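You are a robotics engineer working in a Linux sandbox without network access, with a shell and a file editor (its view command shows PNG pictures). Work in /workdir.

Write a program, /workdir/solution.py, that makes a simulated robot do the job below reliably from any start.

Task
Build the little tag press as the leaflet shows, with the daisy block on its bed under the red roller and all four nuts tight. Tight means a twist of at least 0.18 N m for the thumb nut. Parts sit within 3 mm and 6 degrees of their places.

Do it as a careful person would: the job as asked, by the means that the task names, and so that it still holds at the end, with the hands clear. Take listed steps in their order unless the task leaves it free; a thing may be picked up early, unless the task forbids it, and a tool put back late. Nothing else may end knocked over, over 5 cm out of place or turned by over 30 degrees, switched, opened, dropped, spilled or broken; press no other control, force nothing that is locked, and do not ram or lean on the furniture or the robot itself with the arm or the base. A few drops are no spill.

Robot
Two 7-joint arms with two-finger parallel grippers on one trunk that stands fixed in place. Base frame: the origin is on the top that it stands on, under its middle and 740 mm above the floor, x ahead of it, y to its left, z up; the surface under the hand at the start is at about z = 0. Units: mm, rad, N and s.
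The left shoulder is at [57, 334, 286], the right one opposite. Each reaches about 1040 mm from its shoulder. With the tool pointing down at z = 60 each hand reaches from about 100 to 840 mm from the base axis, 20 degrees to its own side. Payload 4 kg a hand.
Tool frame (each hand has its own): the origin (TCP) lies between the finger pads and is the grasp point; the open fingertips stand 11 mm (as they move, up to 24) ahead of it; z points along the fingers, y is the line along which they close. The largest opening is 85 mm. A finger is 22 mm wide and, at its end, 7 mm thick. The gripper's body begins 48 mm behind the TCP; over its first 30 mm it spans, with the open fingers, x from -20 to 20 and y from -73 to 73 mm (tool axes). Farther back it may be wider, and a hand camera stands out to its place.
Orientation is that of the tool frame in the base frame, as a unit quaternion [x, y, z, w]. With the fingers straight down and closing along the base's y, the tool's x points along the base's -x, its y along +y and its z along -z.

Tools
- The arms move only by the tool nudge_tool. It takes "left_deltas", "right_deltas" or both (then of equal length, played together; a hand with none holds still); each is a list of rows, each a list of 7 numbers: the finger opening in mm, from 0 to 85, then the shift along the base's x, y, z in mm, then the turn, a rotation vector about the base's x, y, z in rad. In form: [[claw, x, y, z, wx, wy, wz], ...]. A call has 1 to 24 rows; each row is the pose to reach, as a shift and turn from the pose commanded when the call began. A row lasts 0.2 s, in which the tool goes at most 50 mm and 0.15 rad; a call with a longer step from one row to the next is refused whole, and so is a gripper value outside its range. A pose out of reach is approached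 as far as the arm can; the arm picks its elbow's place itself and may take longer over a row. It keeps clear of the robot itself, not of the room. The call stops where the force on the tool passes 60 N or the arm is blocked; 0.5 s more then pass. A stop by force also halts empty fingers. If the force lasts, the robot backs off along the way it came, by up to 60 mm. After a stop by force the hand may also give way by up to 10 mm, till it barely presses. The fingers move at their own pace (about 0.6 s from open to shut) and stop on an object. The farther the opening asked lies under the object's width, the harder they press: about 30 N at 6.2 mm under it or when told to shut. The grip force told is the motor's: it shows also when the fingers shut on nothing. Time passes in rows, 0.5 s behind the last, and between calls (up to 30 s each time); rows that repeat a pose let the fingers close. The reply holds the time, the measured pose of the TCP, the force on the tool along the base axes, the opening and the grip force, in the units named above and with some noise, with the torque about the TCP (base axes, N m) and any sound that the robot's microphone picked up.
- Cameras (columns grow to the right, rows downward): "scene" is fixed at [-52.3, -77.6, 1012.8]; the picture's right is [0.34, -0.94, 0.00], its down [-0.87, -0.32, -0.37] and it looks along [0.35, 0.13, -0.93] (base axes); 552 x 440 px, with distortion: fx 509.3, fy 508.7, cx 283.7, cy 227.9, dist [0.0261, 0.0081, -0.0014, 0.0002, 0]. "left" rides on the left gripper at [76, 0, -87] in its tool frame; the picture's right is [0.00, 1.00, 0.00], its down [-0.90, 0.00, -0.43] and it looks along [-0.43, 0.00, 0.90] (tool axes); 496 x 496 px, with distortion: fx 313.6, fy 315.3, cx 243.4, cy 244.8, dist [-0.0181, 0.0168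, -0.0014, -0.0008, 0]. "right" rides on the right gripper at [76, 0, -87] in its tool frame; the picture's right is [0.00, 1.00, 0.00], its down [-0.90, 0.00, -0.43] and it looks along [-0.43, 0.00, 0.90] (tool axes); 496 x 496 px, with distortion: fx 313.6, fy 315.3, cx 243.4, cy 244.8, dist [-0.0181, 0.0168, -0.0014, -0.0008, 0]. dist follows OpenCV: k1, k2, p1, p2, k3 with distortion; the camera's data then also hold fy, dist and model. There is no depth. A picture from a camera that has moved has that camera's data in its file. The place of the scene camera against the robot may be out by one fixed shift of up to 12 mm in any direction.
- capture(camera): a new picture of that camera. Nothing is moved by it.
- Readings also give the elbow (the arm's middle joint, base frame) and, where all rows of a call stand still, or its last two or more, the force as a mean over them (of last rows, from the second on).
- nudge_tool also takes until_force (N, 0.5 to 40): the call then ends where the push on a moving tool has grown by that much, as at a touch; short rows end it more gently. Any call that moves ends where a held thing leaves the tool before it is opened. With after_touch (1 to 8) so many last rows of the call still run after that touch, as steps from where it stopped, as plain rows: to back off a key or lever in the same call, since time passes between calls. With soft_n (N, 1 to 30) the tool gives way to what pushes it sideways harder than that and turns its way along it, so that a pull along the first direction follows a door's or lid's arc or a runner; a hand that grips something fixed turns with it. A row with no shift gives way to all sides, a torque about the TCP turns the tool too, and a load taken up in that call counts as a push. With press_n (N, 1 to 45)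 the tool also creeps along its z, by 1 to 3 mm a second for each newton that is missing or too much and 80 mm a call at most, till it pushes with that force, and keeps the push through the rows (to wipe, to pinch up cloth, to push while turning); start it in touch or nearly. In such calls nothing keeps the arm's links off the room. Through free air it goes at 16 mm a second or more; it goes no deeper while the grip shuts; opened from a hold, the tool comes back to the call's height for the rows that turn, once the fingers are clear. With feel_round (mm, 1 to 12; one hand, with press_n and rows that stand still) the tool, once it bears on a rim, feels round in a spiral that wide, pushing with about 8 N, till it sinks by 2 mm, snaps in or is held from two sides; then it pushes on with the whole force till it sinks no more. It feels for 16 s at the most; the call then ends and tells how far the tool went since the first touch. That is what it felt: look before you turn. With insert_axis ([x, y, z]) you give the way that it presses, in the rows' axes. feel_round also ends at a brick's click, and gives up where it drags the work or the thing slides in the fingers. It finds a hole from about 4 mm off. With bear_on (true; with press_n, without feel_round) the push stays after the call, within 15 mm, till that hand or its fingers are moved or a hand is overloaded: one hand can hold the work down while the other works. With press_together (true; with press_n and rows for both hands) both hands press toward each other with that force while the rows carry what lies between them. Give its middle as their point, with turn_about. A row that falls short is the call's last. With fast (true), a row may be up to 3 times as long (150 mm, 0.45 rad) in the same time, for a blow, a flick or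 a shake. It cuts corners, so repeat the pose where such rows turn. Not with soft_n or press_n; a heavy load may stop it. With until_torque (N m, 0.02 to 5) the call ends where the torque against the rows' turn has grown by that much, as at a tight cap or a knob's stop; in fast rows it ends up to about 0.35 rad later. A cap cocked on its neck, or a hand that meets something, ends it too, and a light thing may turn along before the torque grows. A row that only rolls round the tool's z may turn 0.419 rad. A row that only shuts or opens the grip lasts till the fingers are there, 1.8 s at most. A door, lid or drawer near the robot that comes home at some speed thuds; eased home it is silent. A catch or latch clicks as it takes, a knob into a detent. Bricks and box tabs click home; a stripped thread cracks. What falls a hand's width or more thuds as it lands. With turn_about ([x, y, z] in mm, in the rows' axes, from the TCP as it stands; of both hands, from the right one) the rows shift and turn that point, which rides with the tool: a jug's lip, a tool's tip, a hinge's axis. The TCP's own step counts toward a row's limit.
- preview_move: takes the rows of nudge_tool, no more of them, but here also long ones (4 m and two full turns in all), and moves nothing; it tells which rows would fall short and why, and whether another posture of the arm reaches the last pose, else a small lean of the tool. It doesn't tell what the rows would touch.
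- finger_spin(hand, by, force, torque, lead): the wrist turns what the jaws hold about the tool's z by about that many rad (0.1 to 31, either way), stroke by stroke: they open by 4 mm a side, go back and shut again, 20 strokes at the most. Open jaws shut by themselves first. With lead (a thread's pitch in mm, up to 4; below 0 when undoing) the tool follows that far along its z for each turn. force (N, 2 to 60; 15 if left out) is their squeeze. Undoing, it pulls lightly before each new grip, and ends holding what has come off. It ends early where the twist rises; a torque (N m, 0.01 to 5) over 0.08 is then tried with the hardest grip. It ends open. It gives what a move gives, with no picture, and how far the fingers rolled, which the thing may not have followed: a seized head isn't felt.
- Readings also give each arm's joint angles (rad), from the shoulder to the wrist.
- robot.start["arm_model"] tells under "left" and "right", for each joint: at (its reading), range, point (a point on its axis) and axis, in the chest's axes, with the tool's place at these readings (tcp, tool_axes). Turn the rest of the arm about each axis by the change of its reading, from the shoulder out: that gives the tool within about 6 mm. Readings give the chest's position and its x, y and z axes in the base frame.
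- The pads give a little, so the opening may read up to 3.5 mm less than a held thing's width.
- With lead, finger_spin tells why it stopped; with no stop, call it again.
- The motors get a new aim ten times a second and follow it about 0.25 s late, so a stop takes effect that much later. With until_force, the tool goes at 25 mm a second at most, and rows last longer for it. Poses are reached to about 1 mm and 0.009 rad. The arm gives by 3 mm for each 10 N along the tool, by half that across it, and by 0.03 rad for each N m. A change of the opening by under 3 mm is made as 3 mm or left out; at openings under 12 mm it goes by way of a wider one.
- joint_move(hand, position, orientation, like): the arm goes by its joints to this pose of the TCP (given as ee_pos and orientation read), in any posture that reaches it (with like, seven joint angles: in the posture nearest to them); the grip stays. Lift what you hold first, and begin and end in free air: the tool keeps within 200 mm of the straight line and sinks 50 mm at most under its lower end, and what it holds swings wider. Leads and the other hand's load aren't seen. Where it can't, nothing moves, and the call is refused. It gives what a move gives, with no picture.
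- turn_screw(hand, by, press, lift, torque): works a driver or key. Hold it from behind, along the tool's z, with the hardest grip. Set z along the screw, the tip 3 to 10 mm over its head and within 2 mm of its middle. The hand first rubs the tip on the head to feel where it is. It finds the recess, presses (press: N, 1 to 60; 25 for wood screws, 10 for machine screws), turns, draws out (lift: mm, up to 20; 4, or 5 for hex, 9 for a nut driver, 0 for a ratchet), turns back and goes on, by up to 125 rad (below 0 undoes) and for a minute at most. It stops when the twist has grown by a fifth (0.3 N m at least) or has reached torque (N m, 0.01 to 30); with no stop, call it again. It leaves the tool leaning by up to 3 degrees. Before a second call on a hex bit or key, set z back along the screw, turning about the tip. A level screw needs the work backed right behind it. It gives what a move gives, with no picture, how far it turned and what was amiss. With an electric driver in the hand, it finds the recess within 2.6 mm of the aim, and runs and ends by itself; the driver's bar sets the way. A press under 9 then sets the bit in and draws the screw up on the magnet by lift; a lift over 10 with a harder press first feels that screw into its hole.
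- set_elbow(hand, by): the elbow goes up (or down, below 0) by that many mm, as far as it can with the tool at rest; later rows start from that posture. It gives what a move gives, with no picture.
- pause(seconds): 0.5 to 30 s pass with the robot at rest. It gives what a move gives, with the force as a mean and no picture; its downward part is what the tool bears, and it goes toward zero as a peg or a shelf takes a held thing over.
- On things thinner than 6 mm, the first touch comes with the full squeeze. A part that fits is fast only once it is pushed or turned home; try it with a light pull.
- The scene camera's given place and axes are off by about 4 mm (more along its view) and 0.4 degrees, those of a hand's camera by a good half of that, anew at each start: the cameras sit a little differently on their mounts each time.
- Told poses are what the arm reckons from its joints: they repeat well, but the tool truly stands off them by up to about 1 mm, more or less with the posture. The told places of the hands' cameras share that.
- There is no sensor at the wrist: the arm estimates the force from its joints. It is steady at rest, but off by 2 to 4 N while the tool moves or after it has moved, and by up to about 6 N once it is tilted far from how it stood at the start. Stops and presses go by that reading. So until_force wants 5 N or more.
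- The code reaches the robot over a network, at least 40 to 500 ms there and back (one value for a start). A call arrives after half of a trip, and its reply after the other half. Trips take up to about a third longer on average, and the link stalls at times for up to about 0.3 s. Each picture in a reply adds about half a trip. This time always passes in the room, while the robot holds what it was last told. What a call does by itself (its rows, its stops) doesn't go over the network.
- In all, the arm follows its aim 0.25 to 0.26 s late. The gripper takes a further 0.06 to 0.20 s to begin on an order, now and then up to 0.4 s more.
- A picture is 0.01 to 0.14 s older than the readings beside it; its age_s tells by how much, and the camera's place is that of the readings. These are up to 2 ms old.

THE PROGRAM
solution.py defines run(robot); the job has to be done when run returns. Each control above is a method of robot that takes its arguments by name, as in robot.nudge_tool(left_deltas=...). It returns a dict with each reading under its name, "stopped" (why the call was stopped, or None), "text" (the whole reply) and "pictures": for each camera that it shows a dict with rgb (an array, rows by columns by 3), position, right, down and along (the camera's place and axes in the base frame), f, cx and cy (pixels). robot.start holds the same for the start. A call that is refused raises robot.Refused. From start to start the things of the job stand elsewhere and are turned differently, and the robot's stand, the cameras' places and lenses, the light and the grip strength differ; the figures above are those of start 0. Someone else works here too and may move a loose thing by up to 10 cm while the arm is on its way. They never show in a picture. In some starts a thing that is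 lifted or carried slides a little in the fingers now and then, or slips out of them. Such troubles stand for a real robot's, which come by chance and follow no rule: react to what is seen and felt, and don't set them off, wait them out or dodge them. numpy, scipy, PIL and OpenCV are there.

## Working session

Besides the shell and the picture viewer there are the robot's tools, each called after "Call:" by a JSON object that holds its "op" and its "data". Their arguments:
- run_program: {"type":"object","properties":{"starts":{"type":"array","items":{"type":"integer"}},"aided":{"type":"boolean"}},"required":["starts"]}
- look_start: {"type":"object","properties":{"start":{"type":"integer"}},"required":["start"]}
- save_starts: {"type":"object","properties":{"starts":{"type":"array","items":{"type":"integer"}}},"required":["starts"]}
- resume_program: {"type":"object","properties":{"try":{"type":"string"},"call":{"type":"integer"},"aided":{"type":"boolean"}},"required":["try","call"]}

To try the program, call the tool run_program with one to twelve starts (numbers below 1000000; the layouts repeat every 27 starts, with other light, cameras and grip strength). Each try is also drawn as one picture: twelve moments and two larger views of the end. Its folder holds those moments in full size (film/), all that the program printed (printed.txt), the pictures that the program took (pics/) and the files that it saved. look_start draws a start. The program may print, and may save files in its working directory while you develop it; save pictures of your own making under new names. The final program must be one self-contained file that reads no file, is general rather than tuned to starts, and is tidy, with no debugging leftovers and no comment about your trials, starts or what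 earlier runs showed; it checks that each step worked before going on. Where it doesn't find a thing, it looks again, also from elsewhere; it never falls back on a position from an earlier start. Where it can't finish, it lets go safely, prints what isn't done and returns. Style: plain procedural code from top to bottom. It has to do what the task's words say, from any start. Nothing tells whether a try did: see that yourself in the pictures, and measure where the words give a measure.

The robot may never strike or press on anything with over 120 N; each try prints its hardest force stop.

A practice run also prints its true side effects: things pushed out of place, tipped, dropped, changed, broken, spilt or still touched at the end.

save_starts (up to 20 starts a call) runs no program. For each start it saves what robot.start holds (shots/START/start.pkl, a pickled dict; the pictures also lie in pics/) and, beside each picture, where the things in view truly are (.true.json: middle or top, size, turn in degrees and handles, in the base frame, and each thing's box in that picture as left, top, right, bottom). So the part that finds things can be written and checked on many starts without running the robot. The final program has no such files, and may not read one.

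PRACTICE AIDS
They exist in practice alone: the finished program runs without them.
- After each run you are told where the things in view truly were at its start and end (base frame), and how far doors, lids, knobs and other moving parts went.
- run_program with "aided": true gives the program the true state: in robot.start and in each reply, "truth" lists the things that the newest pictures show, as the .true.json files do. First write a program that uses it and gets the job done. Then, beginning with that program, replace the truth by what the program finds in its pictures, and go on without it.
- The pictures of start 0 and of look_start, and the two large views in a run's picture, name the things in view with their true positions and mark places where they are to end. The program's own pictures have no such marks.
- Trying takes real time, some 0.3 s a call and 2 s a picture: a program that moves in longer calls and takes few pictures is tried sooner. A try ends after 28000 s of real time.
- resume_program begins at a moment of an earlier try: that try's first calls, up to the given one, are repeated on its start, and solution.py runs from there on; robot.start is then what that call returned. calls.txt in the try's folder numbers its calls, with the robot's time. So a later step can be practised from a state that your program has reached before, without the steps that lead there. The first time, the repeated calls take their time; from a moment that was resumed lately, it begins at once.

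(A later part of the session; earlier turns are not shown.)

```bash
cd /workdir; ls; wc -l src/*
```

```text
build.py
col.pkl
col.py
d10.py
d11.py
d12.py
d13.py
d14.py
d15.py
d16.py
d2.py
d3.py
d4.py
d5.py
d6.py
d7.py
d8.py
d9.py
dims.py
ds.py
eng0.py
ex1.py
ex2.py
ex3.py
ex4.py
gm.py
gs.py
kit.py
kl.py
lf.py
lg.py
lib0.py
lint.py
log.txt
meas.py
ov.py
pics
pl.py
plotlay.py
runs
rv.py
shots
solution.py
src
st.py
start0
sub.py
t1.py
t2.py
t21.py
t3.py
v
vis0.py
x1.txt
    85 src/a_head.py
   145 src/b_shapes.py
   227 src/c_camera.py
   265 src/d_find.py
   130 src/e_arm.py
   195 src/f_room.py
   281 src/g_grips.py
   270 src/h_search.py
   415 src/i_work.py
    73 src/z_dev.py
  2086 total
Run 017 (aided log; 2,5,7,8,10,11,13,14,16,17,21,26): 10/12; 16 = bed misfit 3 mm along X (rim spacing local minimum) + regrip on lips; 21 = robot's own body check (10 mm round OPEN gripper vs arm bases) + no retry in clear_round_press.
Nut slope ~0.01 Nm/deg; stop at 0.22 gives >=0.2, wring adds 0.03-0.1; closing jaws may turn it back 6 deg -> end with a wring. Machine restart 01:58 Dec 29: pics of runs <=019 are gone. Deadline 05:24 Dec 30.
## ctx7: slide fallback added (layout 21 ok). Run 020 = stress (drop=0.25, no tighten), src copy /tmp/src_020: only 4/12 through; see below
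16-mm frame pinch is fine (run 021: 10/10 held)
```

```bash
cd /workdir; cat src/a_head.py src/b_shapes.py src/c_camera.py
```

```text
"""Builds the tag press step by step, as its leaflet shows.

Every part is a small solid model. The hand cameras find the parts by colour and then measure them by
fitting the models' edges to the picture: on the table, in the fingers and on the press.
Poses are 4 x 4 matrices in the base frame, in mm and rad.
"""
import contextlib
import functools
import heapq
import itertools

import cv2
import numpy as np
from scipy.ndimage import gaussian_filter, map_coordinates, maximum_filter
from scipy.sparse import csr_matrix
from scipy.sparse.csgraph import dijkstra
from scipy.spatial import cKDTree
from scipy.spatial.transform import Rotation

PI = np.pi
BOTH = (-1, 1)
HANDS = ("left", "right")
UP = np.array([0.0, 0.0, 1.0])

state = {}


class Unfinished(Exception):
    """The job can't go on."""


class Slipped(Exception):
    """The fingers have lost their load."""


# ---------------------------------------------------------------- poses

def pose(shift=(0, 0, 0), turn=(0, 0, 0)):
    result = np.eye(4)
    result[:3, :3] = cv2.Rodrigues(np.array(turn, float))[0]
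    result[:3, 3] = shift
    return result


def flat(x, y, yaw=0.0, z=0.0):
    return pose((x, y, z), (0, 0, yaw))


def inverse(frame):
    return np.linalg.inv(frame)


def apply(frame, points):
    return np.asarray(points) @ frame[:3, :3].T + frame[:3, 3]


def raised(frame, height):
    return pose((0, 0, height)) @ frame


def yaw_of(frame):
    return np.arctan2(frame[1, 0], frame[0, 0])


def turn_between(start, end):
    return Rotation.from_matrix(end[:3, :3] @ start[:3, :3].T).as_rotvec()


def distance(one, other):
    return np.linalg.norm(one[:3, 3] - other[:3, 3])


def unit(vectors):
    return vectors / (np.linalg.norm(vectors, axis=-1, keepdims=True) + 1e-12)


def wrap(angle):
    return (angle + PI) % (2 * PI) - PI


def pointing_down(x, y, z, yaw):
    """A tool pose with the fingers straight down; the camera looks toward the direction yaw."""
    return flat(x, y, yaw, z) @ pose(turn=(0, PI, 0))


# ---------------------------------------------------------------- solid models
# A piece is (convex solids, edge samples). A solid is (planes, corners). An edge sample is a row of: point,
# tangent, the normals of the two faces that meet there, and a radius if it stands for the outline of a rod.

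def lifted(points, axis, height):
    return np.insert(np.atleast_2d(points).astype(float), axis, height, axis=1)


def edge(start, end, normal, other_normal, gap, radius=0.0):
    start, end = np.ravel(start), np.ravel(end)
    count = max(1, round(np.linalg.norm(end - start) / gap))
    rest = [*unit(end - start), *normal, *other_normal, radius]
    return [[*(start + (k + 0.5) / count * (end - start)), *rest] for k in range(count)]


def prism(corners, axis, span, gap=2.0):
    corners = np.array(corners, float)
    sides = unit(np.roll(corners, -1, 0) - corners)[:, ::-1] * (1, -1)
    sides *= np.sign(((corners - corners.mean(0)) * sides).sum(1))[:, None]
    normals, cap = lifted(sides, axis, 0), np.eye(3)[axis]
    low, high = lifted(corners, axis, min(span)), lifted(corners, axis, max(span))
    planes = np.vstack([np.c_[normals, (sides * corners).sum(1)], [*cap, max(span)], [*-cap, -min(span)]])
    samples = []
    for k in range(len(corners)):
        samples += edge(high[k - 1], high[k], normals[k - 1], cap, gap)
        samples += edge(low[k - 1], low[k], normals[k - 1], -cap, gap)
        samples += edge(low[k], high[k], normals[k], normals[k - 1], gap)
    return [(planes, np.vstack([low, high]))], samples


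def box(xs, ys, zs, gap=2.0):
    return prism([(xs[0], ys[0]), (xs[1], ys[0]), (xs[1], ys[1]), (xs[0], ys[1])], 2, zs, gap)


def circle(count):
    angles = np.arange(count) * 2 * PI / count
    return np.c_[np.cos(angles), np.sin(angles)]


def ring(middle, radius, axis, height, facing=1, rim=False):
    """A circle on a face: the mouth of a hole, or the rim of a rod."""
    spokes = circle(max(12, round(3.5 * radius)))
    cap = np.eye(3)[axis] * facing
    rows = zip(lifted(middle + radius * spokes, axis, height), lifted(spokes[:, ::-1] * (-1, 1), axis, 0),
               lifted(spokes, axis, 0))
    return [], [[*point, *tangent, *(spoke if rim else cap), *cap, 0] for point, tangent, spoke in rows]


def rod(middle, radius, axis, span, gap=2.0, rims=True):
    solids, _ = prism(middle + radius * circle(12), axis, span, 1e3)
    low, high = sorted(span)
    samples = []
    for side, height in zip(BOTH, (low, high)):
        samples += edge(lifted(middle, axis, low), lifted(middle, axis, high), [0] * 3, [0] * 3, gap, side * radius)
        samples += ring(middle, radius, axis, height, side, True)[1] if rims else []
    return solids, samples


def surface(solids, gap):
    """Points spread over the faces of these solids."""
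    points = []
    for _, corners in solids:
        low, high = np.split(corners, 2)
        outline = np.vstack([np.linspace(start, end, int(np.linalg.norm(end - start) / gap) + 1, endpoint=False)
                             for start, end in zip(low, np.roll(low, -1, 0))])
        centre, rise = low.mean(0), high[0] - low[0]
        points += [outline + part * rise for part in np.linspace(0, 1, int(np.linalg.norm(rise) / gap) + 2)]
        for part in np.arange(1, 0, -gap / np.linalg.norm(outline - centre, axis=1).max())[1:]:
            points += [centre + part * (outline - centre), centre + part * (outline - centre) + rise]
    points = np.vstack(points)
    return points[np.unique(np.round(points / (0.7 * gap)), axis=0, return_index=True)[1]]


def model(pieces, gap=6.0):
    """Joins pieces, leaving out the edges that lie inside or flush with another piece."""
    solids = [solid for piece in pieces for solid in piece[0]]
    edges = np.array([row for piece in pieces for row in piece[1]])
    points, first, second = edges[:, :3], edges[:, 6:9], edges[:, 9:12]
    cosine = (first * second).sum(1, keepdims=True)
    covered = np.zeros(len(edges), bool)
    for one, other in ((first, second), (second, first)):
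        probes = points + 0.1 * one - 0.1 * (other - cosine * one)
        for planes, _ in solids:
            covered |= np.all(probes @ planes[:, :3].T < planes[:, 3] - 1e-6, axis=1) & (edges[:, 12] == 0)
    corners = np.vstack([corners for _, corners in solids])
    middle = (corners.min(0) + corners.max(0)) / 2
    return {"solids": solids, "edges": edges[~covered], "corners": corners, "middle": middle,
            "half": corners.max(0) - middle, "radius": np.linalg.norm(corners - middle, axis=1).max(),
            "cloud": surface(solids, gap)}


def guide_block(height, web):
    """A block whose flanges slide over a side frame; web is what the axle's notch leaves of its middle."""
    pieces = [box((-5.5, 5.5), (-11, 11), web)]
    for a in BOTH:
        pieces.append(box((a * 5.5, a * 10.5), (-11, 11), (0, height)))
        pieces += [box((a * 10.5, a * 15), (b * 8.7, b * 11), (0, height)) for b in BOTH]
    return model(pieces)


def make_models():
    """Each part has its origin under its middle as it stands upright; the rollers' origin is on their axis."""
    base = [box((-99.7, 99.7), (-69.7, 69.7), (0, 16), 4)]
    frame = [box((-5.6, 5.6), (-8, 8), (0, 15))]
    bar = [box((-37, 37), (-8, 8), (0, 10))]
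    bed = [box((-80, 80), (-28, 28), (0, 10), 3)]
    rubber = [rod((0, 0), 16, 0, (-37.5, 37.5)), rod((0, 0), 5, 0, (-64, 64), 3, False)]
    for a in BOTH:
        base.append(box((a * 56.4, a * 67.7), (-30.6, 30.6), (16, 52), 3))
        for b in BOTH:
            base += [box((a * 56.4, a * 67.7), (b * 30.6, b * 34), (16, 58), 3),
                     rod((a * STUD[0], b * STUD[1]), 2.9, 2, (16, 136.5), 3, False),
                     ring((a * STUD[0], b * STUD[1]), 2, 2, STUD_TOP)]
        frame += [prism([(a * 37, 0), (a * 37, 100), (a * 12.8, 100), (a * 11.2, 97), (a * 11.2, 0)], 1, (-8, 8)),
                  prism([(a * 11.2, 0), (a * 11.2, 30), (a * 7.8, 30), (a * 5.6, 27.8), (a * 5.6, 0)], 1, (-8, 8)),
                  box((-19.5, 19.5), (a * 8, a * 14), (0, 3.5)), ring((a * STUD[0], 0), 3.65, 2, 100)]
        bar += [ring((a * STUD[0], 0), 3.8, 2, 10), ring((a * STUD[0], 0), 3.8, 2, 0, -1)]
        bed += [box((a * 25.8, a * 28.5), (-22.4, 22.4), (10, 14)), box((-25.8, 25.8), (a * 19.9, a * 22.4), (10, 14))]
        rubber.append(rod((0, 0), 14, 0, (a * 64, a * 80)))
    petal = np.array([(4, 0), (7.4, 3.5), (11.8, 3.5), (15.4, 0), (11.8, -3.5), (7.4, -3.5)])
    petals = [prism(petal @ [[c, s], [-s, c]], 2, (15, 17.5), 4) for c, s in circle(6)]
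    return {
        "base": model(base, 9), "frame": model(frame), "bar": model(bar), "bed": model(bed), "rubber": model(rubber),
        "steel": model([rod((0, 0), 14.7, 0, (-36.5, 36.5)), rod((0, 0), 7.5, 0, (-40, 40)),
                        rod((0, 0), 4.8, 0, (-58, 58), 1.5)]),
        "daisy": model([box((-25, 25), (-19, 19), (0, 15))] + petals),
        "bearing": guide_block(50.5, (0, 44.5)),
        "pressure": guide_block(18.7, (4, 18.7)),
        "nut": model([rod((0, 0), 12.85, 2, (5, 15)), rod((0, 0), 8, 2, (0, 5)),
                      ring((0, 0), 3.1, 2, 15), ring((0, 0), 3.1, 2, 0, -1)]),
        "rest": model([box((-35, 35), (-60, 60), (0, 8), 4)], 9),
        "leaflet": model([prism([(0, 2), (2.5, 0), (152.5, 261), (150, 263)], 1, (-210, 210), 8)], 16),
        "easels": model([prism([(10, 0), (150, 245), (200, 0)], 1, (-210, 210), 1e3),
                         prism([(225, 0), (255, 275), (300, 275), (460, 0)], 1, (-340, 340), 1e3)], 25),
        "stand": model([rod((0, 0), 50, 2, (0, 90), 1e3), box((-110, 80), (-28, 28), (90, 115), 1e3),
                        prism([(-25, 115), (22, 115), (-160, 800), (-207, 800)], 1, (-22, 22), 1e3),
                        *(rod((60, a * 330), 49, 2, (0, 335), 1e3) for a in BOTH)], 16),
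    }


STUD = (27.0, 50.0)
STUD_TOP = 138.0
MODELS = make_models()


# ---------------------------------------------------------------- cameras and edge fitting

MOUNT = np.array([[0, -0.90264, -0.43040, 75.8], [1, 0, 0, 0], [0, -0.43040, 0.90264, -86.3], [0, 0, 0, 1]])
PAD_EDGES = [((11, 49.5, -23), (11, 49.5, 3), 12), ((11, 44.4, -23), (11, 44.4, 3), 12),
             ((9.5, 45, 10.6), (9.5, 48, 10.6), 8), ((11, 45, -25.7), (11, 48.3, -25.7), 6),
             ((-4, 42.5, 11.05), (4, 42.5, 11.05), 10), ((-10.25, 42.5, -10), (-10.25, 42.5, 2), 10)]


def fingertip(opening):
    """How far the fingertips stand ahead of the TCP."""
    return np.interp(opening, (0, 16, 30, 45, 56, 66, 74, 85), (24, 23.8, 23, 21.3, 19.3, 17, 14.7, 11))


def finger_solids(opening):
    """The fingers as they hide things from their hand's camera, in the tool frame."""
    inner, tip = opening / 2, fingertip(opening)
    pieces = [box((-22, 22), (-40, 40), (-70, -46), 1e3)]
    for a in BOTH:
        pieces += [box((-12, 12), (a * (inner - 0.4), a * (inner + 9)), (tip - 39, tip + 0.8), 1e3),
                   box((-9, 9), (a * (inner + 7), a * (inner + 16)), (tip - 39, tip - 4), 1e3),
                   box((-20, 20), (a * (inner * 0.6), a * 75), (-70, tip - 41), 1e3)]
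    return {"solids": [piece[0][0] for piece in pieces]}


def make_view(picture, camera):
    return {"rgb": picture["rgb"], "camera": camera, "focal": np.array([picture["f"], picture["fy"]]),
            "centre": np.array([picture["cx"], picture["cy"]]), "dist": np.array(picture["dist"], float),
            "image": cv2.GaussianBlur(picture["rgb"].astype(np.float32), (0, 0), 0.7), "blockers": []}


def hand_view(picture, position, opening, mount):
    tool = np.eye(4)
    axes = np.column_stack([picture["right"], picture["down"], picture["along"]]) @ MOUNT[:3, :3].T
    tool[:3, :3], tool[:3, 3] = Rotation.from_matrix(axes).as_matrix(), position
    view = make_view(picture, tool @ mount)
    view.update(tool=tool, opening=opening, blockers=[(finger_solids(opening), tool)])
    return view


def project(view, points):
    local = (np.asarray(points) - view["camera"][:3, 3]) @ view["camera"][:3, :3]
    depth = np.maximum(local[..., 2], 1.0)
    x, y = local[..., 0] / depth, local[..., 1] / depth
    k1, k2, p1, p2 = view["dist"][:4]
    square = np.minimum(x * x + y * y, 4.0)
    gain = 1 + k1 * square + k2 * square ** 2
    bent = np.stack([x * gain + 2 * p1 * x * y + p2 * (square + 2 * x * x),
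                     y * gain + 2 * p2 * x * y + p1 * (square + 2 * y * y)], -1)
    return bent * view["focal"] + view["centre"]


def on_level(view, pixels, height):
    """Where the rays through these pixels meet the level plane at that height."""
    matrix = np.array([[view["focal"][0], 0, view["centre"][0]], [0, view["focal"][1], view["centre"][1]], [0, 0, 1]])
    straight = cv2.undistortPoints(np.reshape(pixels, (-1, 1, 2)).astype(float), matrix, view["dist"])[:, 0]
    rays = np.c_[straight, np.ones(len(straight))] @ view["camera"][:3, :3].T
    eye = view["camera"][:3, 3]
    return eye + rays * ((height - eye[2]) / np.minimum(rays[:, 2:], -0.02))


def in_picture(view, pixels, border=3):
    return np.all((pixels >= border) & (pixels < np.array(view["rgb"].shape[1::-1]) - border), axis=-1)


def sample(image, pixels):
    pixels = np.asarray(pixels, np.float32)
    return cv2.remap(image, pixels[..., 0], pixels[..., 1], cv2.INTER_CUBIC, borderMode=cv2.BORDER_REPLICATE)


def hidden(points, eye, things):
    """Which points are hidden from the eye by these (model, pose) pairs."""
    result = np.zeros(len(points), bool)
    for shape, frame in things:
        back = inverse(frame)
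        local, local_eye = apply(back, points), apply(back, eye)
        for planes, _ in shape["solids"]:
            at_point = planes[:, 3:] - 0.12 - planes[:, :3] @ local.T
            at_eye = (planes[:, 3] - 0.12 - planes[:, :3] @ local_eye)[:, None]
            rate = at_point - at_eye
            along = at_point / np.where(np.abs(rate) < 1e-9, 1e-9, rate)
            result |= np.where(rate < 0, along, 0).max(0).clip(0) < np.where(rate >= 0, along, 1).min(0).clip(None, 1)
    return result


def silhouette(view, things):
    """A mask of the pixels that these (model, pose) pairs cover."""
    mask = np.zeros(view["rgb"].shape[:2], np.uint8)
    for shape, frame in things:
        for _, corners in shape["solids"]:
            corners = apply(frame, corners)
            depth = (corners - view["camera"][:3, 3]) @ view["camera"][:3, 2] - 20
            if depth.min() < 0:
                front, back = np.nonzero(np.outer(depth > 0, depth <= 0))
                part = (depth[front] / (depth[front] - depth[back]))[:, None]
                corners = np.vstack([corners[depth > 0], corners[front] + part * (corners[back] - corners[front])])
            if len(corners):
                pixels = np.round(np.clip(project(view, corners), -9000, 9000) * 4).astype(np.int32)
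                cv2.fillConvexPoly(mask, cv2.convexHull(pixels), 1, shift=2)
    return mask


def edge_points(edges, frame, eye):
    """The edge samples in the base frame, a rod's outline set to where the eye sees it."""
    points, tangents, radius = apply(frame, edges[:, :3]), edges[:, 3:6] @ frame[:3, :3].T, edges[:, 12:]
    toward = eye - points
    toward -= tangents * (toward * tangents).sum(1, keepdims=True)
    sine = radius / np.maximum(np.linalg.norm(toward, axis=1, keepdims=True), 20)
    toward = unit(toward)
    return points + radius * (np.sqrt(1 - sine ** 2) * np.cross(tangents, toward) + sine * toward), tangents


def edge_pixels(view, points, tangents):
    """Pixels, edge normals in the picture, and pixels per mm along the edge."""
    pixels = project(view, points)
    run = project(view, points + 0.1 * tangents) - pixels
    return pixels, unit(run)[:, ::-1] * (-1, 1), np.linalg.norm(run, axis=1) * 10


def visible_edges(view, shape, frame, others=()):
    edges, eye = shape["edges"], view["camera"][:3, 3]
    points, tangents = edge_points(edges, frame, eye)
    pixels, _, stretch = edge_pixels(view, points, tangents)
    scale = view["focal"][0] / np.linalg.norm(points - eye, axis=1)
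    keep = in_picture(view, pixels) & (stretch > 0.2 * scale)
    keep[keep] = ~hidden(points[keep], eye, [(shape, frame), *others, *view["blockers"]])
    return edges[keep]


def nearest_edge(view, pixels, normals, reach):
    """For each sample: how far along its normal the picture has an edge, and how strong that is."""
    steps = np.arange(-reach - 1.5, reach + 1.51, 0.5)
    line = pixels[:, None] + steps[None, :, None] * normals[:, None]
    sideways = (normals[:, ::-1] * (-1, 1))[:, None]
    profile = sum(sample(view["image"], line + k * sideways) for k in (-1, 0, 1)) / 3
    slope = np.linalg.norm(profile[:, 2:] - profile[:, :-2], axis=2)
    before, here, after, steps = slope[:, :-2], slope[:, 1:-1], slope[:, 2:], steps[2:-2]
    peaks = (here >= before) & (here > after) & (here > 2.5)
    merit = np.where(peaks, np.sqrt(here) * np.exp(-0.5 * (steps / reach) ** 2), 0)
    best = (np.arange(len(pixels)), merit.argmax(1))
    offset = steps[best[1]] + 0.25 * (before - after)[best] / np.minimum((before - 2 * here + after)[best], -1e-6)
    return np.where(peaks[best], offset, reach), np.where(peaks[best], here[best], 0)


def crowded(pixels, normals):
    """Which samples have a second edge running so close by that the two blur into one."""
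    one, other = cKDTree(pixels).query_pairs(4, output_type="ndarray").T
    apart = np.abs(((pixels[one] - pixels[other]) * normals[one]).sum(1))
    close = (np.abs((normals[one] * normals[other]).sum(1)) > 0.9) & (apart > 0.7) & (apart < 2.6)
    result = np.zeros(len(pixels), bool)
    result[one[close]] = result[other[close]] = True
    return result


def edge_errors(view, seen, things, axes, reach):
    """For the seen edge samples: how their pixels move with the axes, their offsets, weights, and which are found."""
    eye, along = view["camera"][:3, 3], view["camera"][:3, 2]
    samples = [edge_points(edges, frame, eye) for edges, (_, frame) in zip(seen, things)]
    points, tangents = (np.vstack(column) for column in zip(*samples))
    pixels, normals, _ = edge_pixels(view, points, tangents)
    offset, strength = nearest_edge(view, pixels, normals, reach)
    trust = np.minimum(strength / 15, 1) ** 2 / (1 + (offset / (0.3 * reach)) ** 2)
    if reach <= 3:
        trust[crowded(pixels, normals)] *= 0.15
    depth = ((points - eye) @ along)[:, None]
    across = normals @ view["camera"][:3, :2].T
    slope = view["focal"][0] / depth * (across - along * ((points - eye) * across).sum(1, keepdims=True) / depth)
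    rows = np.c_[slope @ axes[:3, :3], np.cross(points - axes[:3, 3], slope) @ axes[:3, :3]]
    return rows, offset, trust, (np.abs(offset) < 0.9) & (strength > 4)


def fit(views, things, spread, axes=None, others=(), reaches=(6, 4, 3, 2, 2, 1.5)):
    """Moves (model, pose) pairs as one body till their edges lie on those in the pictures.

    spread is how far they may be off along and about the axes. Returns the motion, the share of the
    visible edge samples that were found, and the number of those samples.
    """
    axes = pose(things[0][1][:3, 3]) if axes is None else axes
    change, motion, weights = np.zeros(6), np.eye(4), 1 / np.array(spread, float) ** 2
    for step, reach in enumerate(reaches):
        moved = [(shape, motion @ frame) for shape, frame in things]
        if step in (0, 3):
            seen = [[visible_edges(view, *thing, [*moved[:k], *moved[k + 1:], *others])
                     for k, thing in enumerate(moved)] for view in views]
        errors = [edge_errors(view, edges, moved, axes, reach)
                  for view, edges in zip(views, seen) if sum(map(len, edges)) >= 12]
        if not errors:
            return motion, 0.0, 0
        rows, offset, trust, found = map(np.concatenate, zip(*errors))
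        change += np.linalg.solve(rows.T @ (rows * trust[:, None]) + np.diag(weights),
                                  rows.T @ (trust * offset) - weights * change)
        motion = axes @ pose(change[:3], change[3:]) @ inverse(axes)
    return motion, float(found.mean()), len(found)


def best_fit(views, things, starts, spread, axes, others, enough=1.0):
    """Fits from several starts, given as motions along the axes, since near edges can be taken for each other.

    Returns the best share of edges found, and the motion that gives it.
    """
    fits = []
    for start in starts:
        start = axes @ start @ inverse(axes)
        motion, share, count = fit(views, [(shape, start @ frame) for shape, frame in things], spread, axes, others)
        fits.append((share * min(1, count / 25), motion @ start))
        if fits[-1][0] > enough:
            break
    return max(fits, key=lambda entry: entry[0])


def calibrate(view):
    """The camera's true place on its hand, from where it sees the open fingers' pads, and how well they fit."""
    rows = [row for a in BOTH for start, end, count in PAD_EDGES
            for row in edge(np.multiply(start, (1, a, 1)), np.multiply(end, (1, a, 1)), UP, UP,
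                            np.linalg.norm(np.subtract(end, start)) / count)]
    pads = {"solids": [], "edges": np.array(rows)}
    view = {**view, "camera": MOUNT, "blockers": []}
    points = pads["edges"][:, :3]
    _, normals, _ = edge_pixels(view, points, pads["edges"][:, 3:6])
    across = np.arange(-4.5, 4.6, 0.4)
    shifts = np.array(list(itertools.product(across, across, np.arange(-9, 9.1, 1.0)))) @ MOUNT[:3, :3].T
    pixels = project(view, points + shifts[:, None])
    contrast = np.linalg.norm(sample(view["image"], pixels + normals) - sample(view["image"], pixels - normals), axis=2)
    rough = pose(shifts[np.sqrt(contrast).mean(1).argmax()])
    motion, share, _ = fit([view], [(pads, rough)], (5, 5, 5, 1e-4, 1e-4, 0.003), pose(), (), (2.5, 2, 2, 1.5, 1.5))
    return inverse(motion @ rough) @ MOUNT, share
```

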